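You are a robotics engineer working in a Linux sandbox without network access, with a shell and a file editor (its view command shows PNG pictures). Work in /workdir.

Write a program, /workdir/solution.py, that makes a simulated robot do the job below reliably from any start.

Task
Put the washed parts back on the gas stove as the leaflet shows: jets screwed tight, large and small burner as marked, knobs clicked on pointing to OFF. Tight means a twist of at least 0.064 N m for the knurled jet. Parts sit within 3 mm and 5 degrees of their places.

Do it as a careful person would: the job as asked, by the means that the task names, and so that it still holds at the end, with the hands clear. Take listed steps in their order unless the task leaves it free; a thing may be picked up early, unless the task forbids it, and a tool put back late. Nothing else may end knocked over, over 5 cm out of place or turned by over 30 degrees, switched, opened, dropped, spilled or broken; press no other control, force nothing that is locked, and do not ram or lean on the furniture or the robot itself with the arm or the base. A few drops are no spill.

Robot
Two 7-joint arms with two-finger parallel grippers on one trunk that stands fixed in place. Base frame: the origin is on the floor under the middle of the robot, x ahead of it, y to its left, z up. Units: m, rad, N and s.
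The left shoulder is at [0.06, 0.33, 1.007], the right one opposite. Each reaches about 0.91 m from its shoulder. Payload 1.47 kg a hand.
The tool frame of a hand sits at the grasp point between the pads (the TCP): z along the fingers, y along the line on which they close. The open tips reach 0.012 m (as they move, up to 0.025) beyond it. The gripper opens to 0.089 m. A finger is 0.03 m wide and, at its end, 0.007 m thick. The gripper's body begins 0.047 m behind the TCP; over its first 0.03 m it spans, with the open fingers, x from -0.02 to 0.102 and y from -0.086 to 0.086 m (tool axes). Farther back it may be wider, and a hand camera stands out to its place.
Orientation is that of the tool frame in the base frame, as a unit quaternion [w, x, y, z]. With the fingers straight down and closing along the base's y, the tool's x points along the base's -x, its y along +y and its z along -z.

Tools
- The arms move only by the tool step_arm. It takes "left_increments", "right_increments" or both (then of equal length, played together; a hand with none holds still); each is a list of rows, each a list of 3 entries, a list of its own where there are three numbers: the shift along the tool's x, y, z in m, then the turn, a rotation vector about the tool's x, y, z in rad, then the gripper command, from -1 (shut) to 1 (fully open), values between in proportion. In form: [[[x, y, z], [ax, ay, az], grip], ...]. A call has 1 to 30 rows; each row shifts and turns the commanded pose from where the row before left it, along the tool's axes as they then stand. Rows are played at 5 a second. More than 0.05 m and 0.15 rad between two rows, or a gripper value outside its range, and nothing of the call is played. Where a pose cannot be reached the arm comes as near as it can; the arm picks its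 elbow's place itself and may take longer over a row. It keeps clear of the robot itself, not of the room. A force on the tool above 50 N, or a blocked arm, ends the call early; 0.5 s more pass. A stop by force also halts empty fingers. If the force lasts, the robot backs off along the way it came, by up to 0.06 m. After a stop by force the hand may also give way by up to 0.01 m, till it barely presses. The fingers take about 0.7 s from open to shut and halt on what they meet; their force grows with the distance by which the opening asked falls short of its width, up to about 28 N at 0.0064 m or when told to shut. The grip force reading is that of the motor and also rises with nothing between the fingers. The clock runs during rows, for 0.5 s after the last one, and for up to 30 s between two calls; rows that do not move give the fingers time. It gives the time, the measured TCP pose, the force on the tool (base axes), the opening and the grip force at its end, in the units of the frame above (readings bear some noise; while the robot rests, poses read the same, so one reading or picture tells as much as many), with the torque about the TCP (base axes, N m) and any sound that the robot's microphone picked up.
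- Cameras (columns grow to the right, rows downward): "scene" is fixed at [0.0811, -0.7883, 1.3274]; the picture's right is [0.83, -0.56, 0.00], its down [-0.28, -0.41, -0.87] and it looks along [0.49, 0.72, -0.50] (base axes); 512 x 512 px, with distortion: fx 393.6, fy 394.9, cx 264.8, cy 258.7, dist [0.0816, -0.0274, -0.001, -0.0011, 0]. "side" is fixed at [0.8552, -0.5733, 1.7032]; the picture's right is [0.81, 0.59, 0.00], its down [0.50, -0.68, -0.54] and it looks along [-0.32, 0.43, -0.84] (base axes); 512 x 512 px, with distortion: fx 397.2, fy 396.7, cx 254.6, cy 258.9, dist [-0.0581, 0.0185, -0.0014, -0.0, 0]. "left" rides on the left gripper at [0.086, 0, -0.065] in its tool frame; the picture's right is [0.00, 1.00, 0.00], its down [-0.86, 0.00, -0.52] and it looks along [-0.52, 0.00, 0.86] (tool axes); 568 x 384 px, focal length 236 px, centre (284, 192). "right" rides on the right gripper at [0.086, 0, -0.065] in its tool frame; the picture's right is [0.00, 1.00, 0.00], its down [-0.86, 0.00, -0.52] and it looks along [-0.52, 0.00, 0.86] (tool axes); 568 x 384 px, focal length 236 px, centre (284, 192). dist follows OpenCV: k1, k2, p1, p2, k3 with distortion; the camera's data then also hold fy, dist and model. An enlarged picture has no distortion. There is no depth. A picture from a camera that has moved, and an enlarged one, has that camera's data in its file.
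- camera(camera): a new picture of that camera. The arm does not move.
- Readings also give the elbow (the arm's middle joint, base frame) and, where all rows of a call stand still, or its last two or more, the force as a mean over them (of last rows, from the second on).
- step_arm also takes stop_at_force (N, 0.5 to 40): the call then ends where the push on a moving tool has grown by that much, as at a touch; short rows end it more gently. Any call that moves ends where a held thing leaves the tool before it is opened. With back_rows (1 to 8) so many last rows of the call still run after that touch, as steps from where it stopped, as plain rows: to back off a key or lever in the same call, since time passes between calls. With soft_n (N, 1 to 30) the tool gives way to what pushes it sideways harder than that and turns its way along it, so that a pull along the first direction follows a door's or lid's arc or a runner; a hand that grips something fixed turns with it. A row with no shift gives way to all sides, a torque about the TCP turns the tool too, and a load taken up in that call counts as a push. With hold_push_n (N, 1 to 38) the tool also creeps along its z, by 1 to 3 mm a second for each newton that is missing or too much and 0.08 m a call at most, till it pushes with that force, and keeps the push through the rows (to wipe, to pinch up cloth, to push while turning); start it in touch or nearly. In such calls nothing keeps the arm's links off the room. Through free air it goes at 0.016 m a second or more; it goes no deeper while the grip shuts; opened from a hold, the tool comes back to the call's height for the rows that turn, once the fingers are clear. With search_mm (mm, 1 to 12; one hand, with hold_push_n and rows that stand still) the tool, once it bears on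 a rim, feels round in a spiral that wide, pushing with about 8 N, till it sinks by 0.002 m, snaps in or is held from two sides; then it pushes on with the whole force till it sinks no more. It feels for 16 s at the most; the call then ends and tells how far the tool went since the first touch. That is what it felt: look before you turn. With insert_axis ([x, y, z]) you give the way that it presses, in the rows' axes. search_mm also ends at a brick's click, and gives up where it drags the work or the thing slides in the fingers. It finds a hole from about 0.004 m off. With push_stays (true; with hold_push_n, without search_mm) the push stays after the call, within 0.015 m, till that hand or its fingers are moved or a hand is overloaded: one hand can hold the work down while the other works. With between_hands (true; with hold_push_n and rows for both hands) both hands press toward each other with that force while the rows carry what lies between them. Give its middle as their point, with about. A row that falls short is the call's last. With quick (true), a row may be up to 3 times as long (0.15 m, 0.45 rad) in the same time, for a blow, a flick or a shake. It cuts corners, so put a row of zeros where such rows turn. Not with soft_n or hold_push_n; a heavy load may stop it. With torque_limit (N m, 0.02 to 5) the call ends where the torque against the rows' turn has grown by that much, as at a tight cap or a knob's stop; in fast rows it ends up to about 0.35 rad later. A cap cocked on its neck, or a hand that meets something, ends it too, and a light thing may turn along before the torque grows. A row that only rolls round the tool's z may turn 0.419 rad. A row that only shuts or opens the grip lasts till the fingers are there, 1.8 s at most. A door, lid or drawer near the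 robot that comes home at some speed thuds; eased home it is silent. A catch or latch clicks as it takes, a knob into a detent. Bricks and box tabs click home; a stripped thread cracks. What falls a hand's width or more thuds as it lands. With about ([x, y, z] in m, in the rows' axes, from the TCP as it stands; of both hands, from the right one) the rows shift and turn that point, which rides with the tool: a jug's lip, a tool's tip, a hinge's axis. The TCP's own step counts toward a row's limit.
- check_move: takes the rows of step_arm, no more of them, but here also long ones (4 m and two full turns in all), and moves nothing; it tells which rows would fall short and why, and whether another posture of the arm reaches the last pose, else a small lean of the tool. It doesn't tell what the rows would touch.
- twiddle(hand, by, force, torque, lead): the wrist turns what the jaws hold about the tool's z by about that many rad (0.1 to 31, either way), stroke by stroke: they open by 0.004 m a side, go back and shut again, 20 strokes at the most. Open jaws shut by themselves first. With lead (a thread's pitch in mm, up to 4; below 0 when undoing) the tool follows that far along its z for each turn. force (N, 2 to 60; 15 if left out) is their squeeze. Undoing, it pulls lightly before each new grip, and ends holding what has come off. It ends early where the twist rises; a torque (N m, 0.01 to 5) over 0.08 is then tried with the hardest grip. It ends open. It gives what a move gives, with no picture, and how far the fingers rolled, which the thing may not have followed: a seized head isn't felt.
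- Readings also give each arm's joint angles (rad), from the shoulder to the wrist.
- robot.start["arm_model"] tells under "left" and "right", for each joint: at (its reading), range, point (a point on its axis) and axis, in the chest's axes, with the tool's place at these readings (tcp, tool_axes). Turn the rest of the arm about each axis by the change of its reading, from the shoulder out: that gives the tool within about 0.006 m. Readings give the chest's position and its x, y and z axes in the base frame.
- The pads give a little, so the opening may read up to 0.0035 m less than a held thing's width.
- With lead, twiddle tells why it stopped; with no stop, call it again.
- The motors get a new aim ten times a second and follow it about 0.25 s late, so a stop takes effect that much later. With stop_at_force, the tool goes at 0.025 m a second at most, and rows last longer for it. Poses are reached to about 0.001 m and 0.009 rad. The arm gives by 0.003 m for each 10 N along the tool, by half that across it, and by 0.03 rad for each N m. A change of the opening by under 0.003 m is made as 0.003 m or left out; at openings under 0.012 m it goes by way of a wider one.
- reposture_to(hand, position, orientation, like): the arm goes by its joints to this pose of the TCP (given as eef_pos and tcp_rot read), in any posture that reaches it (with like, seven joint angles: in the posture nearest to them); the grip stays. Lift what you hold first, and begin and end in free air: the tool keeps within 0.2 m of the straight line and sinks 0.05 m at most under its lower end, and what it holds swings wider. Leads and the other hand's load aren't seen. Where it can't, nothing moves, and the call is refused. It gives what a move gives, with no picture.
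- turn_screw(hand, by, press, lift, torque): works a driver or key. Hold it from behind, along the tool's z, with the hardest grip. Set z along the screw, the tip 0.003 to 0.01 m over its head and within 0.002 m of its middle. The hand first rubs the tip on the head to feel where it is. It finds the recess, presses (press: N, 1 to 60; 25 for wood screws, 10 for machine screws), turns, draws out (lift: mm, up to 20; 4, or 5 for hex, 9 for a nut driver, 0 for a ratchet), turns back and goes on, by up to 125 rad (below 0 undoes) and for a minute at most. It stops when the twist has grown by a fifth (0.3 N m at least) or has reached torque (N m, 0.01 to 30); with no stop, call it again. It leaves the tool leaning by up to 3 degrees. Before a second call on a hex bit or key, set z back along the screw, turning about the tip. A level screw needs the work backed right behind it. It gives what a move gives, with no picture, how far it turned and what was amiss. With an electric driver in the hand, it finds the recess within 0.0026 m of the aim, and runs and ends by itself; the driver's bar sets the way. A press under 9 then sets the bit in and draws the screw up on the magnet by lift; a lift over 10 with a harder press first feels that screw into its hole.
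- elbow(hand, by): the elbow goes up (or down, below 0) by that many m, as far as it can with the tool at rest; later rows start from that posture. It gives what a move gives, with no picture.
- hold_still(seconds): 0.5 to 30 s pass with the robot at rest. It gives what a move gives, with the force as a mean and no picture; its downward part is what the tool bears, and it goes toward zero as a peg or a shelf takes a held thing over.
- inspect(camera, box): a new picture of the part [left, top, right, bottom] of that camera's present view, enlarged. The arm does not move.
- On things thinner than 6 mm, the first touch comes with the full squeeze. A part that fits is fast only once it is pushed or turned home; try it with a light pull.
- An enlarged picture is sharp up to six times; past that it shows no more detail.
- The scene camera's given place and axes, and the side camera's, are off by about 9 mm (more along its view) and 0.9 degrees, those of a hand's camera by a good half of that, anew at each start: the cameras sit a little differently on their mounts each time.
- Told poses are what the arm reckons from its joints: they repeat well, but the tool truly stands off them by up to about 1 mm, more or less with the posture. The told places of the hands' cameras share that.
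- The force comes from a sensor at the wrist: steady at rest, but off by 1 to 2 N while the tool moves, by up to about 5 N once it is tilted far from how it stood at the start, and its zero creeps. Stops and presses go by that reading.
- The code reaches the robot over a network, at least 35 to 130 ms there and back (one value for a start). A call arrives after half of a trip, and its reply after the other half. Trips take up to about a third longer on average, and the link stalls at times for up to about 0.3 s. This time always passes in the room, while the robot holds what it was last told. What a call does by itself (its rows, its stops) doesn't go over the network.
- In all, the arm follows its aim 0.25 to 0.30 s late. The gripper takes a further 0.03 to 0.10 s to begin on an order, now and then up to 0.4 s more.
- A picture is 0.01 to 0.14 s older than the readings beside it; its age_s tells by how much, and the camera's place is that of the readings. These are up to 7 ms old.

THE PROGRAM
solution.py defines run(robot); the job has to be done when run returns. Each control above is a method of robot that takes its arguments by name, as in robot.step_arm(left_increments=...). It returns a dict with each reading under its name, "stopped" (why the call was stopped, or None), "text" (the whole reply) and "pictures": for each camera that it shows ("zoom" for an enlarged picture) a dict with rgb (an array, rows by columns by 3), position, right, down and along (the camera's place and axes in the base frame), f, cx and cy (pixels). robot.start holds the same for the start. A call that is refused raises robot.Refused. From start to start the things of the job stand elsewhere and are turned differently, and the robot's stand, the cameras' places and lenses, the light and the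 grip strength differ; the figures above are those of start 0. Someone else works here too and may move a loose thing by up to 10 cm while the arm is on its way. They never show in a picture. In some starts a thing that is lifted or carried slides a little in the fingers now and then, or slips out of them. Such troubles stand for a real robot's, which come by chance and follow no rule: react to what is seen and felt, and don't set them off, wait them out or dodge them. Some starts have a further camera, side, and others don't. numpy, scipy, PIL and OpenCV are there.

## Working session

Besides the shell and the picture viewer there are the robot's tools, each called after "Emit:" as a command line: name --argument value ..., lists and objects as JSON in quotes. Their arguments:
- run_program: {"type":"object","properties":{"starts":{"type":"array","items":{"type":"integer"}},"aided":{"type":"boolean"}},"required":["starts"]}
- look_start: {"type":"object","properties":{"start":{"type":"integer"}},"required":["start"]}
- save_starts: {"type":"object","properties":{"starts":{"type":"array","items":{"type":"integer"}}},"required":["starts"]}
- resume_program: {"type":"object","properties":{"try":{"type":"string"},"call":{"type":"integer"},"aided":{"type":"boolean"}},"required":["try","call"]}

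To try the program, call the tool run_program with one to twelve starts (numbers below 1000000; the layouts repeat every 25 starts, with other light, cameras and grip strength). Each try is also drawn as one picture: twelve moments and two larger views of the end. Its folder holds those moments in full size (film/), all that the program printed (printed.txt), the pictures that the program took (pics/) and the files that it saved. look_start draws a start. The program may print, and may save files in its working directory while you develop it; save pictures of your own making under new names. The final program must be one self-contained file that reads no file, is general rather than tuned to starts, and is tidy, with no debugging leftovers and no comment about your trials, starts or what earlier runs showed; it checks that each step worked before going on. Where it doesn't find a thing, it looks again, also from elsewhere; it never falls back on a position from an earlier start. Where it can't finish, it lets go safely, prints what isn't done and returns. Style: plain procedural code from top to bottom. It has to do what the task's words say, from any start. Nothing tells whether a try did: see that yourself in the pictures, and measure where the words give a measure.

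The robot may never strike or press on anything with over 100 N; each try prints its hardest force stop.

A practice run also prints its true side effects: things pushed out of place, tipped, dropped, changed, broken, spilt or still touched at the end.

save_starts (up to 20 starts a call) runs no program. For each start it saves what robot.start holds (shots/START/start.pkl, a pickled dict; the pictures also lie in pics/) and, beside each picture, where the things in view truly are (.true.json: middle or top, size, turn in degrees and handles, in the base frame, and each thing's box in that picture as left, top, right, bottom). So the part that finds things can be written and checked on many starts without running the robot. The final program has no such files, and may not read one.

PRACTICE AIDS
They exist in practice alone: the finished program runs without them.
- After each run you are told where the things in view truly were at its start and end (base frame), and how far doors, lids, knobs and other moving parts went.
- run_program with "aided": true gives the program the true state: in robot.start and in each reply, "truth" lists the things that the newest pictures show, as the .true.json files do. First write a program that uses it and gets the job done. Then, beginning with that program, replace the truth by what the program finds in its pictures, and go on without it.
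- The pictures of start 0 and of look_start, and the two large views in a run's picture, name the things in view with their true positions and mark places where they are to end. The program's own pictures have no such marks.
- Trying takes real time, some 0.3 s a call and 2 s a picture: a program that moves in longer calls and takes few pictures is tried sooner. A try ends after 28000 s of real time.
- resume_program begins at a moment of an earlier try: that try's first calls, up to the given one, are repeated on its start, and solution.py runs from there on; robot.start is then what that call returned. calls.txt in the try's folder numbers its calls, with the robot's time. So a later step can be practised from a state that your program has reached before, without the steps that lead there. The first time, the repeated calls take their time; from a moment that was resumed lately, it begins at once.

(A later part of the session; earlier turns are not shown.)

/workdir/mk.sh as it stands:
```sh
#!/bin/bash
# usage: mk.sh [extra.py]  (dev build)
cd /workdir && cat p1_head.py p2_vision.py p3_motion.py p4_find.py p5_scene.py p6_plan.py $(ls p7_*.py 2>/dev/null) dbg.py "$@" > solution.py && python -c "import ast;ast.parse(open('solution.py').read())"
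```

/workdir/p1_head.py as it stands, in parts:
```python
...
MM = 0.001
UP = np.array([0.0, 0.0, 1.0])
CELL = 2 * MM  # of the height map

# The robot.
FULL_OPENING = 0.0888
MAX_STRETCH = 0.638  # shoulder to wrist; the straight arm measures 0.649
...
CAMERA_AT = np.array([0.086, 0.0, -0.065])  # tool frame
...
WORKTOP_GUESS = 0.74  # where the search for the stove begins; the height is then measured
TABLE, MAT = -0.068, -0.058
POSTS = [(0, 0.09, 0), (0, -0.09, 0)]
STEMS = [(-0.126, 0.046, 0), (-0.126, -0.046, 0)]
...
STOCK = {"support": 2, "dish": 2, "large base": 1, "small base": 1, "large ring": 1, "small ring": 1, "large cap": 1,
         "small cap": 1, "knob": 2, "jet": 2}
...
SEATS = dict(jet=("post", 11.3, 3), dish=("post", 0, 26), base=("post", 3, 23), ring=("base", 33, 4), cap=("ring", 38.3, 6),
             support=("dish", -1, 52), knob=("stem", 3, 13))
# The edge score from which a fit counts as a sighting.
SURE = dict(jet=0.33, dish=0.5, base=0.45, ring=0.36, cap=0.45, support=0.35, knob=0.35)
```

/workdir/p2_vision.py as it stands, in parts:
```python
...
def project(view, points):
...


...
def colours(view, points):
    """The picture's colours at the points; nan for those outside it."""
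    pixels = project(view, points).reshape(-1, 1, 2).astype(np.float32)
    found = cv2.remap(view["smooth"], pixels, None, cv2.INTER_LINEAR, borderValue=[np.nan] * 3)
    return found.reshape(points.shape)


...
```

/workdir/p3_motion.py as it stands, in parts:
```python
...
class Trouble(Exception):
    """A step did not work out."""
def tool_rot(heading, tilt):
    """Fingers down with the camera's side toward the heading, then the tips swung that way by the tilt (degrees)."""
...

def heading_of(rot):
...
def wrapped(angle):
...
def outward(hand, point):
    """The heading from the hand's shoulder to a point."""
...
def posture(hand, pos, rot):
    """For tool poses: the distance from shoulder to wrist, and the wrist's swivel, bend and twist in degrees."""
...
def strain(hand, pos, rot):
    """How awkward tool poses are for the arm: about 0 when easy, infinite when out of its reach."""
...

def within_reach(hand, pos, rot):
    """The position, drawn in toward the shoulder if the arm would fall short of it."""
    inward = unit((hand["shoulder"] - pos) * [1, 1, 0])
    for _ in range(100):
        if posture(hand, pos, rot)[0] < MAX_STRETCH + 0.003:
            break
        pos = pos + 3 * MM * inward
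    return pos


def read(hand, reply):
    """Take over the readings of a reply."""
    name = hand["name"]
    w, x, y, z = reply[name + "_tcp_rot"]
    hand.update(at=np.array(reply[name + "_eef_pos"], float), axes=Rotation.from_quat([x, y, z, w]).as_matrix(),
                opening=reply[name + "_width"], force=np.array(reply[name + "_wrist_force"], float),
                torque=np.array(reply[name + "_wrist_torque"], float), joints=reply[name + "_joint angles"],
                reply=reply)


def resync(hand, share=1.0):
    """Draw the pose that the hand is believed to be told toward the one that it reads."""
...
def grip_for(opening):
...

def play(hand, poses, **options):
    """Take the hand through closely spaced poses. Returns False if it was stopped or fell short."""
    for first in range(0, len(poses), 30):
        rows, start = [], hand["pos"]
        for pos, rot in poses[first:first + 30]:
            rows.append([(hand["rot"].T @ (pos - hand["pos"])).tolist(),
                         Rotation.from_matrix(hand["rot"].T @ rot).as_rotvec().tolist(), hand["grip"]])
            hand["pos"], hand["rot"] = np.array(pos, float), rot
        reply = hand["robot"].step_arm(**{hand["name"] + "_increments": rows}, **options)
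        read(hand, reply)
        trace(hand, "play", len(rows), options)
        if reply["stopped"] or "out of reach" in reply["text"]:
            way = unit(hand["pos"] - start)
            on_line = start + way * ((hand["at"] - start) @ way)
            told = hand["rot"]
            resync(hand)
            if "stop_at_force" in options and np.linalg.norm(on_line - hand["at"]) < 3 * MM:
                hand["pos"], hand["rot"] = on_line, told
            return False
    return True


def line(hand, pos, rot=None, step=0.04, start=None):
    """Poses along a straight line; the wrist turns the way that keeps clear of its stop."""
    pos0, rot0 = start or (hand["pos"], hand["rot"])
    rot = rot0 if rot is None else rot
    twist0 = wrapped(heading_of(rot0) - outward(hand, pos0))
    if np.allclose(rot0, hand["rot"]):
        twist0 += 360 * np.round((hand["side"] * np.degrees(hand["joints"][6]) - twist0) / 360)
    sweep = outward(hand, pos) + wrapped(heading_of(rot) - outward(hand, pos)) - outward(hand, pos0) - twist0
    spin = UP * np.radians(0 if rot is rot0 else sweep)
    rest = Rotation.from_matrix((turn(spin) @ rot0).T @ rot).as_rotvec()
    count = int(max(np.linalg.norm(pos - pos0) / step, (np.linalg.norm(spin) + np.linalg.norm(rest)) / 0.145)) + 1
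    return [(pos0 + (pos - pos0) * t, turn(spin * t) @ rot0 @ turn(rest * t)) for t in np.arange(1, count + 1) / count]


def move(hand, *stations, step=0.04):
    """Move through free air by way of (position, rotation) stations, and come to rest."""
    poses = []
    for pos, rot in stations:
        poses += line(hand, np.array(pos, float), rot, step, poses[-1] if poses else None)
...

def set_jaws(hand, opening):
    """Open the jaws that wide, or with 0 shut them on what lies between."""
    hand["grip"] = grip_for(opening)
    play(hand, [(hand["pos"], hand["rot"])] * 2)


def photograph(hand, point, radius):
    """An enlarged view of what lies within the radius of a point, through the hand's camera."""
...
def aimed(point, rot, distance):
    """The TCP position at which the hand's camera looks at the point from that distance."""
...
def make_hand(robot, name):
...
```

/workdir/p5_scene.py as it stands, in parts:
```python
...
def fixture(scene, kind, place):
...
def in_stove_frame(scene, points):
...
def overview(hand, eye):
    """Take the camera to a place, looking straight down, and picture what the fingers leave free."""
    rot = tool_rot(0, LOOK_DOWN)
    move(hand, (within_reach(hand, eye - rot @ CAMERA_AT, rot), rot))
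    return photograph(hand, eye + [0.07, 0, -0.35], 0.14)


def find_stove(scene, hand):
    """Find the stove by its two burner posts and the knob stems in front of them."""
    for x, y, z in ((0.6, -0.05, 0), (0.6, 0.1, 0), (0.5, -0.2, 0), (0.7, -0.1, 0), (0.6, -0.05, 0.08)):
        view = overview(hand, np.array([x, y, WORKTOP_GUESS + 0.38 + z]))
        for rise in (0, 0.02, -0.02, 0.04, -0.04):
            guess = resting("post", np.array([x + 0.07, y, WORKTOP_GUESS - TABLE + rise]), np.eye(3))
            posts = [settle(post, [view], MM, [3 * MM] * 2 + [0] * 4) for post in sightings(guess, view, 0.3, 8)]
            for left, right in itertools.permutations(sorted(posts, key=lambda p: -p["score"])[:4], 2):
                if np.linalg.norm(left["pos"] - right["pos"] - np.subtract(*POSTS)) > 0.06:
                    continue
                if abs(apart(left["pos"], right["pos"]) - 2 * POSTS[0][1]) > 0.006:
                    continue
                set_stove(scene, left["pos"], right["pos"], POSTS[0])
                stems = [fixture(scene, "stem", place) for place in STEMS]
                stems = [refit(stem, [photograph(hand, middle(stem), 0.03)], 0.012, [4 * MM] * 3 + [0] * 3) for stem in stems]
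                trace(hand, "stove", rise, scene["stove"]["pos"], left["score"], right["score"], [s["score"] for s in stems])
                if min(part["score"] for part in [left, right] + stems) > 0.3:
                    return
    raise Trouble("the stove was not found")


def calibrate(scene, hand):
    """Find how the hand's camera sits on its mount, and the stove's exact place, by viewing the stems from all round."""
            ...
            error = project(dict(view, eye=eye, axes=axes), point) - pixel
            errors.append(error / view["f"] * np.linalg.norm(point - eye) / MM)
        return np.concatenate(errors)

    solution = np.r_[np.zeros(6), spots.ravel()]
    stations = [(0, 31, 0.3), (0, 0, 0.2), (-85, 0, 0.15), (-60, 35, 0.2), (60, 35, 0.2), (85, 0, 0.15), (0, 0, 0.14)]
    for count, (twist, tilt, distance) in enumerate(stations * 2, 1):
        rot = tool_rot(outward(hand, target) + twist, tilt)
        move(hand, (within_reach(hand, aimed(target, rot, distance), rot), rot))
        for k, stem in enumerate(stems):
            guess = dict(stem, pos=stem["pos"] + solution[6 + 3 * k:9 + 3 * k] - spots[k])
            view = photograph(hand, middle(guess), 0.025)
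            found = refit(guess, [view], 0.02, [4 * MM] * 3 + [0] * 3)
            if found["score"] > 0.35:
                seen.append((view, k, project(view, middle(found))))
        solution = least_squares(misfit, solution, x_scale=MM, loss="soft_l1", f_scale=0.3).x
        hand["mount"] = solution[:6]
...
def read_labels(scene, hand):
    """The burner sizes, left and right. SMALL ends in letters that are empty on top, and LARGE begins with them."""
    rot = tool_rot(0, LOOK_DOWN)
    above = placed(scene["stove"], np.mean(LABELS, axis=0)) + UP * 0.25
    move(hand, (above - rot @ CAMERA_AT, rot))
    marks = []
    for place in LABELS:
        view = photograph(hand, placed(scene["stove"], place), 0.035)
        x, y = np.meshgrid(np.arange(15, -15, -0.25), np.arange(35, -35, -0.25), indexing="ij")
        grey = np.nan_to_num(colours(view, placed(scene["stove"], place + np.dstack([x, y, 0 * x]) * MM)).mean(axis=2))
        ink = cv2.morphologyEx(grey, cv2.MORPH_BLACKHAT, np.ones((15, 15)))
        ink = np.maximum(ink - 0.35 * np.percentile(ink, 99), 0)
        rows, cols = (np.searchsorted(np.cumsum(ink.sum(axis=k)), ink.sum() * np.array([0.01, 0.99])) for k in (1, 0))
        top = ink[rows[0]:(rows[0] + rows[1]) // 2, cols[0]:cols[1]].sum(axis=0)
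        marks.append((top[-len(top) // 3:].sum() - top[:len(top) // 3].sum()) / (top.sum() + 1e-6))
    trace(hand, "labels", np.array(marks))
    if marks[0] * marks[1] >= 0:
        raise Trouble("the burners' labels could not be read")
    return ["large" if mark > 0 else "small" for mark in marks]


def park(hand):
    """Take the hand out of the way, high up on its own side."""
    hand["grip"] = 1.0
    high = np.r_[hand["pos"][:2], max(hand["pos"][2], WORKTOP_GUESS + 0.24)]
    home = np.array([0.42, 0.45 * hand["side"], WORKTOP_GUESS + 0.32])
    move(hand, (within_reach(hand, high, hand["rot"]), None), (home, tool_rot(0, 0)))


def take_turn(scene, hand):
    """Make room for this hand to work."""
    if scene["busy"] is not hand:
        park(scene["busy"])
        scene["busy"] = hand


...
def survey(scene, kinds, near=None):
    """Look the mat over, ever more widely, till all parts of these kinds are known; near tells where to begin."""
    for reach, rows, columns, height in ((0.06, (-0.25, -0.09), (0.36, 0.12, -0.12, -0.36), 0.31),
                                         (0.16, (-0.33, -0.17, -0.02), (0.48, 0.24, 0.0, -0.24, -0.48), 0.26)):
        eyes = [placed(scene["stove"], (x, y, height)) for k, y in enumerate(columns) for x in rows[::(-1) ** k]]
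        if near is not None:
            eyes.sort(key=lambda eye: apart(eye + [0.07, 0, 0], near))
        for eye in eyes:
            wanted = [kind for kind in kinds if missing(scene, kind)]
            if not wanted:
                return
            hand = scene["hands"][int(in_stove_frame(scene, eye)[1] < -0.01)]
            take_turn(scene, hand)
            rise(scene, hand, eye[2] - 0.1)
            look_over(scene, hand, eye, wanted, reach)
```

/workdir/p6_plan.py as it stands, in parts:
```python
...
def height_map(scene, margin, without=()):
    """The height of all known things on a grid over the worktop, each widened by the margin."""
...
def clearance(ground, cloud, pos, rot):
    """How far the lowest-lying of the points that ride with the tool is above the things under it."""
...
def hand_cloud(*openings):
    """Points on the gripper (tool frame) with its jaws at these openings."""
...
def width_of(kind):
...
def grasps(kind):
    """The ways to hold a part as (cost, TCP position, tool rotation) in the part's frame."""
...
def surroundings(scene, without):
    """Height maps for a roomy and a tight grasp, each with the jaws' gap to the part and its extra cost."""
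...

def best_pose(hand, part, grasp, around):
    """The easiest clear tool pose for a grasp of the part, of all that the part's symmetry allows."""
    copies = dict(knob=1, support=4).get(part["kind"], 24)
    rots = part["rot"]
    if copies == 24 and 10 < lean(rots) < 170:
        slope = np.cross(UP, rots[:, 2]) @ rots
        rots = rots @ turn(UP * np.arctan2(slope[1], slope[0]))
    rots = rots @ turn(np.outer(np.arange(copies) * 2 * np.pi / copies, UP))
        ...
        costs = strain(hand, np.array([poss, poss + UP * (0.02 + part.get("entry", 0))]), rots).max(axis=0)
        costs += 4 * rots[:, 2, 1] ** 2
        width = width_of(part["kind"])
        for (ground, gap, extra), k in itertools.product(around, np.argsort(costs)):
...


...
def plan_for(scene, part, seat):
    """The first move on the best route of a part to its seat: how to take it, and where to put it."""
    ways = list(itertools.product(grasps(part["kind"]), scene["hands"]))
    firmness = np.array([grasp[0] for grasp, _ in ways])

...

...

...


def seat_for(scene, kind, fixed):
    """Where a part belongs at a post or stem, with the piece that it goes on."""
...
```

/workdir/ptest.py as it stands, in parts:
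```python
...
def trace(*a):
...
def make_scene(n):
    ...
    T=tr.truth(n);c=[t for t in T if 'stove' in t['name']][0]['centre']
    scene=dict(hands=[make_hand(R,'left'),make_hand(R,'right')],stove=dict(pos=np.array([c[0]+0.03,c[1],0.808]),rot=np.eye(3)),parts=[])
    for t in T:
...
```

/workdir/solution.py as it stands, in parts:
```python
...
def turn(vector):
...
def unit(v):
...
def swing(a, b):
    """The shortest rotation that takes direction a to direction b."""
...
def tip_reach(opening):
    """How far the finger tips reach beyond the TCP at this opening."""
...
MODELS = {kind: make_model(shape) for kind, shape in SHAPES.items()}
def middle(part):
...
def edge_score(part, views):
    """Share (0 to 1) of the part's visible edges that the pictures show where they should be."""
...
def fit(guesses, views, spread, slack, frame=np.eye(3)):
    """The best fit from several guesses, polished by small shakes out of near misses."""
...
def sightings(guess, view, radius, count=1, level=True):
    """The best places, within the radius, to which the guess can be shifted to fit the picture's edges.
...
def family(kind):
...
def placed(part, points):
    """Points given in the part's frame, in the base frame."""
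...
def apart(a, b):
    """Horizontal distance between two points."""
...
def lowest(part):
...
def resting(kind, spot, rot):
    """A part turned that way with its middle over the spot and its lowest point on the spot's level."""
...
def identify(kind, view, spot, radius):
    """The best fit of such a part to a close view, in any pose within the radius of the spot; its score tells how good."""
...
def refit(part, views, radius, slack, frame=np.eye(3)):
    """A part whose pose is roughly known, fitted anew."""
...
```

View /workdir/start0/pics/000_side.png

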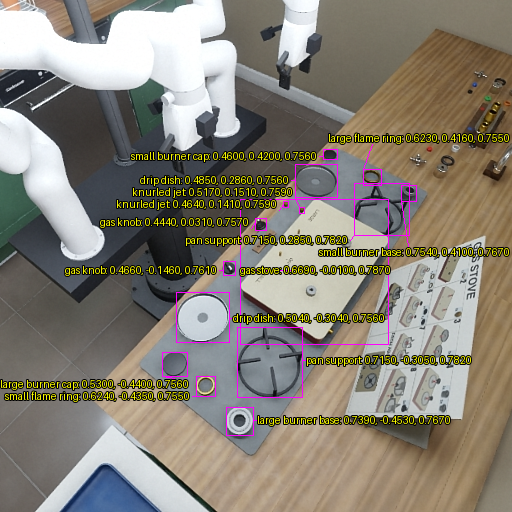

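```bash
cd /workdir; python - <<'EOF'
import re
s=open('p3_motion.py').read()
a=s.index('def within_reach'); b=s.index('def read(')
s=s[:a]+'''def within_reach(hand, pos, rot):
    """The position, drawn in toward the shoulder if the arm would fall short of it."""
    inward = unit((hand["shoulder"] - pos) * [1, 1, 0])
    for _ in range(10):
        excess = posture(hand, pos, rot)[0] - MAX_STRETCH - 3 * MM
        if excess < 0.1 * MM:
            break
        pos = pos + excess * inward
    return pos


'''+s[b:]
a=s.index('def play('); b=s.index('def set_jaws')
s=s[:a]+'''def play(hand, poses, **options):
    """Take the hand through closely spaced poses. Returns False if it was stopped or fell short."""
    steps, last = [], hand["pos"]
    for pos, rot in poses:
        count = int(np.linalg.norm(pos - last) / 0.045) + 1
        steps += [(point, rot) for point in np.linspace(last, pos, count + 1)[1:]]
        last = pos
    for first in range(0, len(steps), 30):
        rows, start = [], hand["pos"]
        for pos, rot in steps[first:first + 30]:
            rows.append([(hand["rot"].T @ (pos - hand["pos"])).tolist(),
                         Rotation.from_matrix(hand["rot"].T @ rot).as_rotvec().tolist(), hand["grip"]])
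            hand["pos"], hand["rot"] = pos, rot
        reply = hand["robot"].step_arm(**{hand["name"] + "_increments": rows}, **options)
        read(hand, reply)
        trace(hand, "play", len(rows), options)
        if reply["stopped"] or "out of reach" in reply["text"]:
            way = unit(hand["pos"] - start)
            on_line = start + way * ((hand["at"] - start) @ way)
            told = hand["rot"]
            resync(hand)
            if "stop_at_force" in options and np.linalg.norm(on_line - hand["at"]) < 3 * MM:
                hand["pos"], hand["rot"] = on_line, told
            return False
    return True


def line(hand, pos, rot=None, step=0.035, start=None):
    """Poses along a straight line, as far as the arm reaches; the wrist turns the way that keeps clear of its stop."""
    pos0, rot0 = start or (hand["pos"], hand["rot"])
    rot = rot0 if rot is None else rot
    twist0 = wrapped(heading_of(rot0) - outward(hand, pos0))
    if np.allclose(rot0, hand["rot"]):
        twist0 += 360 * np.round((hand["side"] * np.degrees(hand["joints"][6]) - twist0) / 360)
    sweep = outward(hand, pos) + wrapped(heading_of(rot) - outward(hand, pos)) - outward(hand, pos0) - twist0
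    spin = UP * np.radians(0 if rot is rot0 else sweep)
    rest = Rotation.from_matrix((turn(spin) @ rot0).T @ rot).as_rotvec()
    count = int(max(np.linalg.norm(pos - pos0) / step, (np.linalg.norm(spin) + np.linalg.norm(rest)) / 0.145)) + 1
    poses = [(pos0 + (pos - pos0) * t, turn(spin * t) @ rot0 @ turn(rest * t)) for t in np.arange(1, count + 1) / count]
    return [(within_reach(hand, *pose), pose[1]) for pose in poses]


def follow(hand, *legs):
    """Move through free air along lists of poses, with a pause after each, and come to rest."""
    poses = [pose for leg in legs for pose in leg + leg[-1:]]
    if not play(hand, poses + poses[-1:] * 2):
        raise Trouble("the %s arm was stopped on its way" % hand["name"])
    if np.linalg.norm(hand["at"] - hand["pos"]) > 1.5 * MM:
        resync(hand, 0.5)


def move(hand, pos, rot=None, step=0.035):
    follow(hand, line(hand, pos, rot, step))


def rise(hand, z):
    """Go straight up to that height, if the hand is lower."""
    if hand["pos"][2] < z:
        move(hand, np.r_[hand["pos"][:2], z], step=0.02)


def feel(hand, pos, force, step):
    """Go straight down to a position until something pushes back. Returns whether it got there."""
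    above = (np.r_[pos[:2], hand["pos"][2]], hand["rot"])
    return play(hand, line(hand, pos, step=step, start=above), stop_at_force=force)


'''+s[b:]
open('p3_motion.py','w').write(s)

s=open('p5_scene.py').read()
s=s.replace('move(hand, (within_reach(hand, eye - rot @ CAMERA_AT, rot), rot))','move(hand, eye - rot @ CAMERA_AT, rot)')
s=s.replace('move(hand, (within_reach(hand, aimed(target, rot, distance), rot), rot))','move(hand, aimed(target, rot, distance), rot)')
s=s.replace('move(hand, (above - rot @ CAMERA_AT, rot))','move(hand, above - rot @ CAMERA_AT, rot)')
a=s.index('    high = np.r_[hand'); b=s.index('def take_turn')
s=s[:a]+'''    rise(hand, WORKTOP_GUESS + 0.24)
    move(hand, np.array([0.42, 0.45 * hand["side"], WORKTOP_GUESS + 0.32]), tool_rot(0, 0))


'''+s[b:]
s=s.replace('rise(scene, hand, eye[2] - 0.1)','rise(hand, eye[2] - 0.12)')
s=s.replace('for rise in (0, 0.02','for lift in (0, 0.02').replace('TABLE + rise]','TABLE + lift]').replace('"stove", rise,','"stove", lift,')
open('p5_scene.py','w').write(s)

s=open('p6_plan.py').read()
s=s.replace('''def best_pose(hand, part, grasp, around):
    """The easiest clear tool pose for a grasp of the part, of all that the part's symmetry allows."""''','''def best_pose(hand, part, grasp, around, steady=0):
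    """The easiest clear tool pose for a grasp of the part, of all that the part's symmetry allows.

    steady is the cost of turning the hand away from how it stands."""''')
s=s.replace('''        costs += 4 * rots[:, 2, 1] ** 2
''','''        costs += 4 * rots[:, 2, 1] ** 2 + steady * (3 - (rots * hand["rot"]).sum(axis=(1, 2)))
''')
s=s.replace('''firmness = np.array([grasp[0] for grasp, _ in ways])''','''firmness = np.array([grasp[0] + 0.2 * (hand is not scene["busy"]) for grasp, hand in ways])''')
open('p6_plan.py','w').write(s)
s=open('ptest.py').read()
s=s.replace("parts=[])","parts=[],busy=None)")
open('ptest.py','w').write(s)
EOF
cat > p7_handle.py <<'EOF'


# ---------------------------------------------------------------- handling parts

def carried(hand):
    """The held part, in the base frame."""
    part = hand["holds"]
    return dict(part, pos=hand["at"] + hand["axes"] @ part["pos"], rot=hand["axes"] @ part["rot"])


def grasp_now(hand):
    """How the held part is grasped, in the form that grasps() gives."""
    part = hand["holds"]
    return 0.0, -part["pos"] @ part["rot"], part["rot"].T


def forget(scene, part):
    scene["parts"] = [other for other in scene["parts"] if other is not part]


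def aloft(scene, hand, poses):
    """The poses, raised to a level at which the hand and its load pass over all that is known to be there."""
    ground = height_map(scene, 0.012)
    cloud = hand_cloud(round(hand["opening"], 3), round((hand["grip"] + 1) * FULL_OPENING / 2, 3))
    if hand["holds"]:
        cloud = np.vstack([cloud, placed(hand["holds"], MODELS[hand["holds"]["kind"]]["cloud"])])
    level = min(pos[2] for pos, _ in poses)
    while True:
        raised = [(within_reach(hand, np.r_[pos[:2], max(pos[2], level)], rot), rot) for pos, rot in poses]
        lack = HEADROOM - min(clearance(ground, cloud, *pose) for pose in raised)
        if lack < MM or level > scene["stove"]["pos"][2] + 0.16:
            return raised
        level += min(lack, 0.02)


def travel(scene, hand, pos, rot):
    """Go up, across and down toward a pose, but stay clear above all that is known to be there."""
    across = aloft(scene, hand, [(hand["pos"], hand["rot"])] + line(hand, pos, rot, 0.03))
    end = aloft(scene, hand, [(pos, rot)])[0]
    up = line(hand, np.r_[hand["pos"][:2], across[0][0][2]], step=0.012)
    down = line(hand, end[0], step=0.015, start=(np.r_[end[0][:2], across[-1][0][2]], rot))
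    follow(hand, up, across, down)


def descend(hand, goal, force):
    """Set the TCP plumb over a goal and feel down to it. Returns by how much it stays above."""
    goal_told = goal + hand["pos"] - hand["at"]
    if apart(goal, hand["at"]) > 0.3 * MM:
        move(hand, np.r_[goal_told[:2], hand["pos"][2]], step=0.005)
        goal_told = goal + hand["pos"] - hand["at"]
    if hand["at"][2] - goal[2] < 0.012 or feel(hand, goal_told + UP * 0.006, force, 3 * MM):
        feel(hand, goal_told, force, MM)
    return hand["at"][2] - goal[2]


def picture_of(hand, part):
    return photograph(hand, middle(part), MODELS[part["kind"]]["radius"] + 0.016)


def visit(scene, hand, part, rot):
    """Picture a part from where it lies ahead of the open fingers."""
    sight = np.array([-0.26, 0.0, 0.97]) * (0.14 + MODELS[part["kind"]]["radius"])
    travel(scene, hand, middle(part) - rot @ (CAMERA_AT + sight), rot)
    return picture_of(hand, part)


def locate(part, views, levels):
    """A part's exact pose from close views; where the views allow it, it lies flat on one of the levels."""
    free = refit(part, views, 0.005, [3 * MM] * 3 + [0.1] * 3)
    axis = free["rot"][:, 2]
    rot = swing(axis, unit(axis * (UP if abs(axis[2]) > 0.7 else 1 - UP))) @ free["rot"]
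    level = min(levels, key=lambda z: abs(z - lowest(free)))
    flat = fit([resting(part["kind"], np.r_[middle(free)[:2], level], rot)], views, 0.8 * MM, [3 * MM] * 2 + [0] * 3 + [0.1])
    trace(dict(name=" "), "locate", free, flat, (lowest(free) - level) / MM)
    return dict(flat, flat=True) if flat["score"] > 0.9 * free["score"] else dict(free, flat=False)


def floors(scene):
    return scene["stove"]["pos"][2] + np.array([TABLE, MAT, 0])


def measure_hold(hand):
    """Find how the part lies in the fingers; it may have swung or slid there."""
    part = carried(hand)
    view = picture_of(hand, part)
    droops = part["kind"] == "dish"
    pinch = hand["at"] + hand["axes"][:, 2] * (tip_reach(hand["opening"]) - 3 * MM)
    guesses = [dict(part, pos=pinch + spin @ (part["pos"] - pinch), rot=spin @ part["rot"])
               for spin in turn(np.outer([0, 0.08, -0.08, 0.16, -0.16], hand["axes"][:, 0 if droops else 1]))]
    slack = [3 * MM, 3 * MM, 3 * MM, 0.1, 0.1, 0] if droops else [3 * MM, 0.3 * MM, MM, 0.005, 0.1, 0.005]
    found = fit(guesses + sightings(part, view, 0.008, 2, level=False), [view], 0.8 * MM, slack, hand["axes"])
    trace(hand, "!hold", found, "moved", (middle(found) - middle(part)) @ hand["axes"] / MM, np.degrees(Rotation.from_matrix(found["rot"] @ part["rot"].T).as_rotvec() @ hand["axes"]))
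    if found["score"] < 0.6 * SURE[family(part["kind"])]:
        raise Trouble("the %s does not lie in the fingers as it should" % part["kind"])
    hand["holds"].update(pos=(found["pos"] - hand["at"]) @ hand["axes"], rot=hand["axes"].T @ found["rot"])


def take(scene, part, seat):
    """Pick a part up in a way that suits its route to the seat. Returns the hand and the plan."""
    kind = part["kind"]
    plan = plan_for(scene, part, seat)
    hand = plan["hand"]
    take_turn(scene, hand)
    hand["grip"] = 1.0
    views = [visit(scene, hand, part, plan["rot"])]
    found = identify(kind, views[0], np.r_[middle(part)[:2], lowest(part)], 0.015)
    trace(hand, "!look", found)
    if found["score"] < SURE[family(kind)]:
        forget(scene, part)
        raise Trouble("the %s is not where it was" % kind)
    part.update(locate(found, views, floors(scene)))

    plan = plan_for(scene, part, seat)
    if plan["hand"] is not hand:
        hand = plan["hand"]
        take_turn(scene, hand)
        views = [visit(scene, hand, part, plan["rot"])]
    travel(scene, hand, plan["pos"], plan["rot"])
    views.append(picture_of(hand, part))
    found = locate(part, views, floors(scene))
    trace(hand, "!hover", found, edge_score(found, views[1:]))
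    if edge_score(found, views[1:]) < 0.7 * SURE[family(kind)]:
        forget(scene, part)
        raise Trouble("the %s is not where it was" % kind)
    part.update(found)
    pose = best_pose(hand, part, plan["grasp"], surroundings(scene, [part]), steady=5)
    if pose["cost"] == np.inf:
        raise Trouble("there is no room to take the %s" % kind)

    hand["grip"] = grip_for(width_of(kind) + 2 * pose["gap"])
    travel(scene, hand, pose["pos"], pose["rot"])
    if descend(hand, pose["pos"], 4) > 1.5 * MM:
        raise Trouble("the fingers met something on their way to the %s" % kind)
    set_jaws(hand, 0)
    if not -4 * MM < hand["opening"] - width_of(kind) < 3.5 * MM:
        set_jaws(hand, width_of(kind) + 2 * pose["gap"])
        raise Trouble("the fingers did not close on the %s" % kind)
    _, pos, rot = plan["grasp"]
    hand["holds"] = dict(kind=kind, pos=(pose["pos"] - hand["at"]) @ hand["axes"] * [1, 0, 1] - pos @ rot, rot=rot.T,
                         origin=part)
    forget(scene, part)
    move(hand, hand["pos"] + UP * 0.02, step=0.005)
    measure_hold(hand)
    return hand, plan


def pose_over(scene, hand, target, steady):
    """The tool pose at which the held part lies at the target."""
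    pose = best_pose(hand, target, grasp_now(hand), surroundings(scene, [target.get("on")]), steady)
    if pose["cost"] == np.inf:
        raise Trouble("the %s cannot be brought to its place as it is held" % target["kind"])
    return pose


def let_go(hand, gap):
    set_jaws(hand, hand["opening"] + 2 * gap)
    hand["holds"] = None


def put(scene, hand, target):
    """Set the held part down at a seat or stopover, and look how it lies there. Returns the part."""
    kind, mate = target["kind"], target.get("on")
    pose = pose_over(scene, hand, target, 0)
    if mate:
        ahead = unit(np.cross(UP, pose["rot"][:, 1]))
        back = np.clip(MODELS[kind]["radius"] + MODELS[mate["kind"]]["radius"] + 0.01, 0.045, 0.07)
        travel(scene, hand, pose["pos"] + UP * target["entry"] - ahead * LOOK_BACK.get(kind, back), pose["rot"])
        found = refit(mate, [picture_of(hand, mate)], 0.005, [3 * MM] * 2 + [0] * 4)
        trace(hand, "!mate", found, (found["pos"] - mate["pos"]) / MM)
        if found["score"] < 0.25:
            raise Trouble("the %s that the %s goes on is not seen in its place" % (mate["kind"], kind))
        target = dict(target, pos=np.r_[found["pos"][:2], target["pos"][2]])
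    measure_hold(hand)
    pose = pose_over(scene, hand, target, 5)
    travel(scene, hand, pose["pos"], pose["rot"])
    measure_hold(hand)
    short = descend(hand, hand["at"] + target["pos"] - carried(hand)["pos"] - UP * 2 * MM, 5) - 2 * MM
    trace(hand, "!down", carried(hand), short / MM)
    if kind == "knob" and mate:
        feel(hand, hand["pos"] - UP * 0.02, 25, 0.7 * MM)
    let_go(hand, pose["gap"])
    part = dict(kind=kind, pos=target["pos"], rot=target["rot"], seated=False)
    scene["parts"].append(part)
    move(hand, hand["pos"] + UP * 0.015, step=0.005)
    travel(scene, hand, hand["pos"], hand["rot"])
    hand["grip"] = 1.0
    travel(scene, hand, hand["pos"], hand["rot"])
    views = [picture_of(hand, part), visit(scene, hand, part, hand["rot"])]
    part.update(locate(part, views, [lowest(part)]))
    trace(hand, "!placed", part, (part["pos"] - target["pos"]) / MM)
    part["seated"] = bool(mate)
    return part


def tighten(scene, hand, jet):
    """Screw a jet home, stroke by stroke, until the fingers slip on it."""
    def stroke(grasp, half):
        spins = np.linspace(half, -half, int(half / 4) + 1)
        rots = turn(np.outer(np.radians(outward(hand, jet["pos"]) + spins), UP))
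        return jet["pos"] + rots @ grasp[1] + np.outer(spins - half, UP) * JET_PITCH / 360, rots @ grasp[2]

    ways = [(grasp, half) for grasp in grasps("jet") if grasp[2][2, 2] < -0.8 for half in (60, 45, 30)]
    grasp, half = min(ways, key=lambda way: way[0][0] + 60 / way[1] + strain(hand, *stroke(*way)).max())
    poss, rots = stroke(grasp, half)
    trace(hand, "strokes", half, grasp[0], grasp[1], np.degrees(np.arcsin(grasp[2][0, 2])), strain(hand, poss, rots))
    wide = width_of("jet") + 0.008
    hand["grip"] = grip_for(wide)
    travel(scene, hand, poss[0], rots[0])
    if descend(hand, poss[0], 4) > 1.5 * MM:
        raise Trouble("the fingers met something on their way to the jet")
    offset = hand["pos"] - hand["at"]
    for count in range(int(1080 / (2 * half)) + 4):
        set_jaws(hand, 0)
        follow(hand, list(zip(poss[1:] + offset, rots[1:])))
        force, torque = hand["force"], hand["torque"]
        set_jaws(hand, wide)
        twist = (torque - hand["torque"] + np.cross(hand["at"] - jet["pos"], force - hand["force"]))[2]
        trace(hand, "twist", count, twist, force - hand["force"])
        follow(hand, list(zip(poss[-2::-1] + offset, rots[-2::-1])))
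    move(hand, hand["pos"] + UP * 0.02, step=0.005)
    hand["grip"] = 1.0
    travel(scene, hand, hand["pos"], hand["rot"])
    views = [picture_of(hand, jet), visit(scene, hand, jet, hand["rot"])]
    jet["pos"] = jet["pos"] - UP * 3 * MM
    trace(hand, "!tight", locate(jet, views, [lowest(jet)]))


def install(scene, kind, fixed):
    """Bring a part of this kind to its seat at a post or stem."""
    side = np.sign(in_stove_frame(scene, fixed["pos"])[1])
    part = None
    for _ in range(4):
        try:
            seat = seat_for(scene, kind, fixed)
            survey(scene, [kind], part and part["pos"])
            loose = [other for other in scene["parts"] if other["kind"] == kind and not other["seated"]]
            if not loose:
                raise Trouble("the %s was not found" % kind)
            if not any(other is part for other in loose):
                part = max(loose, key=lambda other: side * other["pos"][1])
            hand, plan = take(scene, part, seat)
            part = put(scene, hand, plan["target"])
            if part["seated"]:
                if kind == "jet":
                    tighten(scene, hand, part)
                return
        except Trouble as trouble:
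            print("Trying again:", trouble)
            trace(scene["busy"], "TROUBLE", trouble)
            if scene["busy"]["holds"]:
                raise
    raise Trouble("the %s could not be put in its place" % kind)


def run(robot):
    hands = [make_hand(robot, "left"), make_hand(robot, "right")]
    scene = dict(hands=hands, parts=[], busy=hands[1])
    park(hands[0])
    find_stove(scene, hands[1])
    for hand in hands[::-1]:
        take_turn(scene, hand)
        calibrate(scene, hand)
    sizes = read_labels(scene, hands[0])
    survey(scene, list(STOCK))
    for name in SEATS:
        for size, post, stem in zip(sizes, POSTS, STEMS):
            fixed = fixture(scene, "stem", stem) if name == "knob" else fixture(scene, "post", post)
            install(scene, name if name in STOCK else size + " " + name, fixed)
    park(scene["busy"])
EOF
python - <<'EOF'
s=open('/workdir/p1_head.py').read()
s=s.replace('CELL = 2 * MM  # of the height map\n','CELL = 2 * MM  # of the height map\nHEADROOM = 0.012  # between the travelling hand or its load and the things under it\n')
s=s.replace('# The edge score from','JET_PITCH = 1 * MM\nLOOK_BACK = dict(support=0.03, dish=0.03)\n# The edge score from')
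open('/workdir/p1_head.py','w').write(s)
EOF
./mk.sh; wc solution.py
```

```text
 1319  8553 66491 solution.py
```

Emit:
run_program --starts '[9]' --aided true

```text
start 9: the program crashed; ended at 72 s after 51 calls; force stops 0; side effects: none; picture: runs/013_start9/film.png
truly, at the start (base frame, m): gas stove middle [0.619, -0.01, 0.787], turned -90.0 degrees; drip dish middle [0.504, 0.298, 0.756], turned 86.0 degrees; large burner base middle [0.744, -0.456, 0.767], turned 73.0 degrees; large flame ring middle [0.618, 0.444, 0.755], turned -128.0 degrees; large burner cap middle [0.517, -0.464, 0.756], turned -17.0 degrees; pan support middle [0.665, 0.285, 0.782], turned -90.0 degrees; drip dish middle [0.445, -0.334, 0.756], turned -178.0 degrees; small burner base middle [0.695, 0.42, 0.767], turned -90.0 degrees; small flame ring middle [0.609, -0.429, 0.755], turned -179.0 degrees; small burner cap middle [0.48, 0.42, 0.756], turned -90.0 degrees; pan support middle [0.665, -0.305, 0.782], turned -90.0 degrees; knurled jet middle [0.448, 0.058, 0.759], turned -163.0 degrees; gas knob middle [0.41, -0.019, 0.761], turned 41.0 degrees; knurled jet middle [0.456, 0.184, 0.759], turned -34.0 degrees; gas knob middle [0.421, -0.151, 0.761], turned 50.0 degrees; draining board middle [0.58, -0.01, 0.748], turned -90.0 degrees
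truly, at the end (base frame, m): gas stove middle [0.619, -0.01, 0.787], turned -90.0 degrees; drip dish middle [0.504, 0.298, 0.756], turned 86.0 degrees; large burner base middle [0.744, -0.456, 0.767], turned 73.0 degrees; large flame ring middle [0.618, 0.444, 0.755], turned -128.0 degrees; large burner cap middle [0.517, -0.464, 0.756], turned -17.0 degrees; pan support middle [0.665, 0.285, 0.782], turned -90.0 degrees; drip dish middle [0.445, -0.334, 0.756], turned -178.0 degrees; small burner base middle [0.695, 0.42, 0.767], turned -90.0 degrees; small flame ring middle [0.609, -0.429, 0.755], turned -179.0 degrees; small burner cap middle [0.48, 0.42, 0.756], turned -90.0 degrees; pan support middle [0.665, -0.305, 0.782], turned -90.0 degrees; knurled jet middle [0.448, 0.058, 0.759], turned -163.0 degrees; gas knob middle [0.41, -0.019, 0.761], turned 41.0 degrees; knurled jet middle [0.456, 0.184, 0.759], turned -34.0 degrees; gas knob middle [0.421, -0.151, 0.761], turned 50.0 degrees; draining board middle [0.58, -0.01, 0.748], turned -90.0 degrees
Traceback (most recent call last):
  File "solution.py", line 1276, in run
    sizes = read_labels(scene, hands[0])
  File "solution.py", line 783, in read_labels
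    grey = np.nan_to_num(colours(view, placed(scene["stove"], place + np.dstack([x, y, 0 * x]) * MM)).mean(axis=2))
                         ~~~~~~~^^^^^^^^^^^^^^^^^^^^^^^^^^^^^^^^^^^^^^^^^^^^^^^^^^^^^^^^^^^^^^^^^^^^^
  File "solution.py", line 230, in colours
    found = cv2.remap(view["smooth"], pixels, None, cv2.INTER_LINEAR, borderValue=[np.nan] * 3)
cv2.error: OpenCV(4.12.0) /io/opencv/modules/imgproc/src/imgwarp.cpp:1713: error: (-215:Assertion failed) dst.cols < SHRT_MAX && dst.rows < SHRT_MAX && src.cols < SHRT_MAX && src.rows < SHRT_MAX in function 'remap'
```

```bash
cd /workdir; python - <<'EOF'
s=open('p2_vision.py').read()
s=s.replace('pixels = project(view, points).reshape(-1, 1, 2).astype(np.float32)','pixels = project(view, points).reshape(len(points), -1, 2).astype(np.float32)')
open('p2_vision.py','w').write(s)
EOF
./mk.sh; cut -c1-220 runs/013_start9/log.txt
```

```text
     5.6 l n25 at [0.4199 0.4497 1.0588] h-0 t0 err [-0.1 -0.3 -1.2] F [0.2 0.  0. ] T [0.   0.03 0.01] w 88.8 q [ 11 -22 -25 121  -9  79 -10] est 0.425 [  0  78 -19]   
    12.1 r n29 at [ 0.5601 -0.0501  1.0203] h-0 t31 err [-0.  -0.1  0.4] F [ 0.1 -0.4  0.4] T [0.05 0.04 0.04] w 88.8 q [ 24   1  10 117 -28  39  52] est 0.441 [-28  39 -51]   
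# r stove 0 [ 0.6461 -0.009   0.808 ] 0.5497 0.5777 [0.6085 0.7425]
    14.9 r n8 at [ 0.4883 -0.0305  1.016 ] h35 t31 err [0.3 0.  0. ] F [ 0.4 -0.1  0.5] T [-0.01  0.07  0.02] w 88.8 q [ 30 -10   5 133   1  27  -1] est 0.377 [ 0 27  0]   
    17.3 r n7 at [0.5347 0.0018 0.9221] h35 t0 err [ 0.2 -0.2  0. ] F [ 0.3 -0.1  0.1] T [0.01 0.05 0.  ] w 88.8 q [30 23  5 94 -2 63  1] est 0.528 [ 0 63  0]   
    21.2 r n14 at [ 0.5143 -0.0019  0.8793] h-50 t-0 err [-0.5 -0.1  0. ] F [0.3 0.  0. ] T [0.   0.05 0.01] w 88.8 q [ 41  22  -6 103   3  55  84] est 0.499 [  0  55 -86]   
    24.4 r n11 at [0.4777 0.0112 0.913 ] h-25 t35 err [-0.3 -0.3  0. ] F [0.  0.2 0. ] T [-0.03  0.   -0.01] w 88.8 q [ 60  12 -10 118 -43  50 103] est 0.431 [ -45   51 -103]   
    29.2 r n18 at [ 0.524  -0.054   0.9128] h95 t35 err [-0.1  0.3 -0.2] F [0.4 0.  0. ] T [0.   0.04 0.03] w 88.8 q [  16   12    4  117   44   50 -104] est 0.432 [ 45  51 103]   
    32.4 r n11 at [ 0.5238 -0.0154  0.8798] h120 t0 err [-0.4 -0.1  0.5] F [ 0.4 -0.1  0. ] T [0.01 0.07 0.01] w 88.8 q [ 33  22   1 103  -1  55 -85] est 0.499 [ 0 55 86]   
    36.2 r n14 at [ 0.5087 -0.0163  0.8705] h35 t0 err [-0.3 -0.5 -0.2] F [ 0.5  0.  -0.1] T [0.   0.07 0.01] w 88.8 q [ 43  21  -9 107   4  53  -3] est 0.483 [ 0 52  1]   
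# r mount [ 0.3777 -2.0496  1.3324] [-0.2556 -0.3679  0.2073] [ 0.5232  0.0349  0.8148  0.5231 -0.057   0.815 ] [0.03 0.02 0.14 0.05 0.1  0.16 0.14 0.14 0.08 0.08 0.06 0.06 0.11 0.22]
    39.2 r n9 at [ 0.509  -0.0166  0.9794] h35 t0 err [-0.  -0.8 -0.6] F [-0.1 -0.2 -0.1] T [ 0.02 -0.01  0.  ] w 88.8 q [42 14 -9 97  3 69 -2] est 0.519 [ 0 69  0]   
    43.1 r n16 at [ 0.4195 -0.4502  1.0598] h-0 t0 err [-0.5 -0.2 -0.2] F [0.2 0.1 0. ] T [-0.02  0.03  0.01] w 88.8 q [ 23 -24 -34 121 -14  80  -6] est 0.426 [ 0 78 18]   
    46.9 l n16 at [0.4917 0.0121 1.0142] h-36 t31 err [ 0.  -0.  -0.7] F [ 0.4  0.  -0.1] T [-0.01  0.02  0.  ] w 88.8 q [ 34  -8   2 130   0  27   0] est 0.388 [ 0 26  0]   
    49.3 l n7 at [ 0.5379 -0.0219  0.9199] h-36 t-0 err [ 0.5 -0.4 -1.1] F [0.2 0.2 0. ] T [-0.03  0.03  0.  ] w 88.8 q [34 26  2 90 -1 64  1] est 0.542 [ 0 64  0]   
    53.1 l n14 at [ 0.5273 -0.0046  0.8771] h-121 t-0 err [-0.2 -0.6 -1.1] F [0.4 0.1 0.3] T [-0.02  0.04  0.  ] w 88.8 q [ 24  26  14  99  -7  57 -81] est 0.513 [  0  56 -86]   
    56.3 l n11 at [0.5287 0.0344 0.9109] h-96 t35 err [ 0.4 -0.6 -1. ] F [0.2 0.  0. ] T [0.01 0.03 0.  ] w 88.8 q [   2   15   22  115   39   48 -101] est 0.443 [ -46   51 -103]   
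    61.2 l n18 at [ 0.4812 -0.0301  0.9107] h24 t35 err [ 0.5 -0.4 -1.2] F [ 0.4 -0.3  0. ] T [0.01 0.02 0.07] w 88.8 q [ 74  16 -25 115 -38  47 100] est 0.445 [ 45  51 103]   
    64.4 l n11 at [ 0.5182 -0.0175  0.8769] h49 t0 err [ 0.5 -0.2 -1.3] F [ 0.3 -0.2  0.2] T [0.02 0.04 0.  ] w 88.8 q [ 52  26 -17  99   8  57  80] est 0.513 [ 0 56 86]   
    68.2 l n14 at [ 0.5131 -0.0035  0.868 ] h-36 t0 err [ 0.8 -0.4 -1.6] F [0.4 0.2 0.1] T [-0.03  0.06  0.02] w 88.8 q [ 41  23  -5 103   2  54  -1] est 0.498 [ 0 54  0]   
# l mount [-1.5672  6.4788 -8.4341] [-0.3005  0.2004  0.0131] [ 0.5232  0.0356  0.8165  0.5224 -0.0559  0.8165] [0.05 0.02 0.08 0.05 0.11 0.01 0.24 0.1  0.14 0.12 0.1  0.14 0.16 0.3 ]
    71.7 l n12 at [ 0.4785 -0.0095  0.9584] h-0 t31 err [-0.4  0.6  0. ] F [ 0.4 -0.3  0.1] T [0.04 0.03 0.05] w 88.8 q [ 55   1 -10 125 -38  36  72] est 0.398 [39 36 70]   
```

Emit:
run_program --starts '[9]' --aided true

```text
start 9: the program crashed; ended at 585 s after 315 calls; force stops 0; side effects: stove dish0 is still touched; picture: runs/014_start9/film.png
truly, at the start (base frame, m): gas stove middle [0.619, -0.01, 0.787], turned -90.0 degrees; drip dish middle [0.504, 0.298, 0.756], turned 86.0 degrees; large burner base middle [0.744, -0.456, 0.767], turned 73.0 degrees; large flame ring middle [0.618, 0.444, 0.755], turned -128.0 degrees; large burner cap middle [0.517, -0.464, 0.756], turned -17.0 degrees; pan support middle [0.665, 0.285, 0.782], turned -90.0 degrees; drip dish middle [0.445, -0.334, 0.756], turned -178.0 degrees; small burner base middle [0.695, 0.42, 0.767], turned -90.0 degrees; small flame ring middle [0.609, -0.429, 0.755], turned -179.0 degrees; small burner cap middle [0.48, 0.42, 0.756], turned -90.0 degrees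; pan support middle [0.665, -0.305, 0.782], turned -90.0 degrees; knurled jet middle [0.448, 0.058, 0.759], turned -163.0 degrees; gas knob middle [0.41, -0.019, 0.761], turned 41.0 degrees; knurled jet middle [0.456, 0.184, 0.759], turned -34.0 degrees; gas knob middle [0.421, -0.151, 0.761], turned 50.0 degrees; draining board middle [0.58, -0.01, 0.748], turned -90.0 degrees
truly, at the end (base frame, m): gas stove middle [0.62, -0.01, 0.787], turned -90.0 degrees; drip dish middle [0.621, 0.088, 0.849], turned 71.0 degrees; large burner base middle [0.745, -0.456, 0.767], turned 73.0 degrees; large flame ring middle [0.618, 0.444, 0.755], turned -128.0 degrees; large burner cap middle [0.518, -0.464, 0.756], turned -17.0 degrees; pan support middle [0.665, 0.285, 0.782], turned -90.0 degrees; drip dish middle [0.446, -0.334, 0.756], turned -178.0 degrees; small burner base middle [0.695, 0.42, 0.767], turned -90.0 degrees; small flame ring middle [0.61, -0.429, 0.755], turned -179.0 degrees; small burner cap middle [0.48, 0.42, 0.756], turned -90.0 degrees; pan support middle [0.666, -0.305, 0.782], turned -90.0 degrees; knurled jet middle [0.65, -0.102, 0.826], turned 173.0 degrees; gas knob middle [0.41, -0.019, 0.761], turned 41.0 degrees; knurled jet middle [0.649, 0.082, 0.825], turned -49.0 degrees; gas knob middle [0.422, -0.151, 0.761], turned 50.0 degrees; draining board middle [0.581, -0.01, 0.748], turned -90.0 degrees
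Trying again: there is no room to take the jet
Trying again: there is no room to take the jet
Trying again: the post that the dish goes on is not seen in its place
Traceback (most recent call last):
  File "solution.py", line 1281, in run
    install(scene, name if name in STOCK else size + " " + name, fixed)
    ~~~~~~~^^^^^^^^^^^^^^^^^^^^^^^^^^^^^^^^^^^^^^^^^^^^^^^^^^^^^^^^^^^^
  File "solution.py", line 1255, in install
    part = put(scene, hand, plan["target"])
  File "solution.py", line 1184, in put
    raise Trouble("the %s that the %s goes on is not seen in its place" % (mate["kind"], kind))
<run_path>.Trouble: the post that the dish goes on is not seen in its place
```

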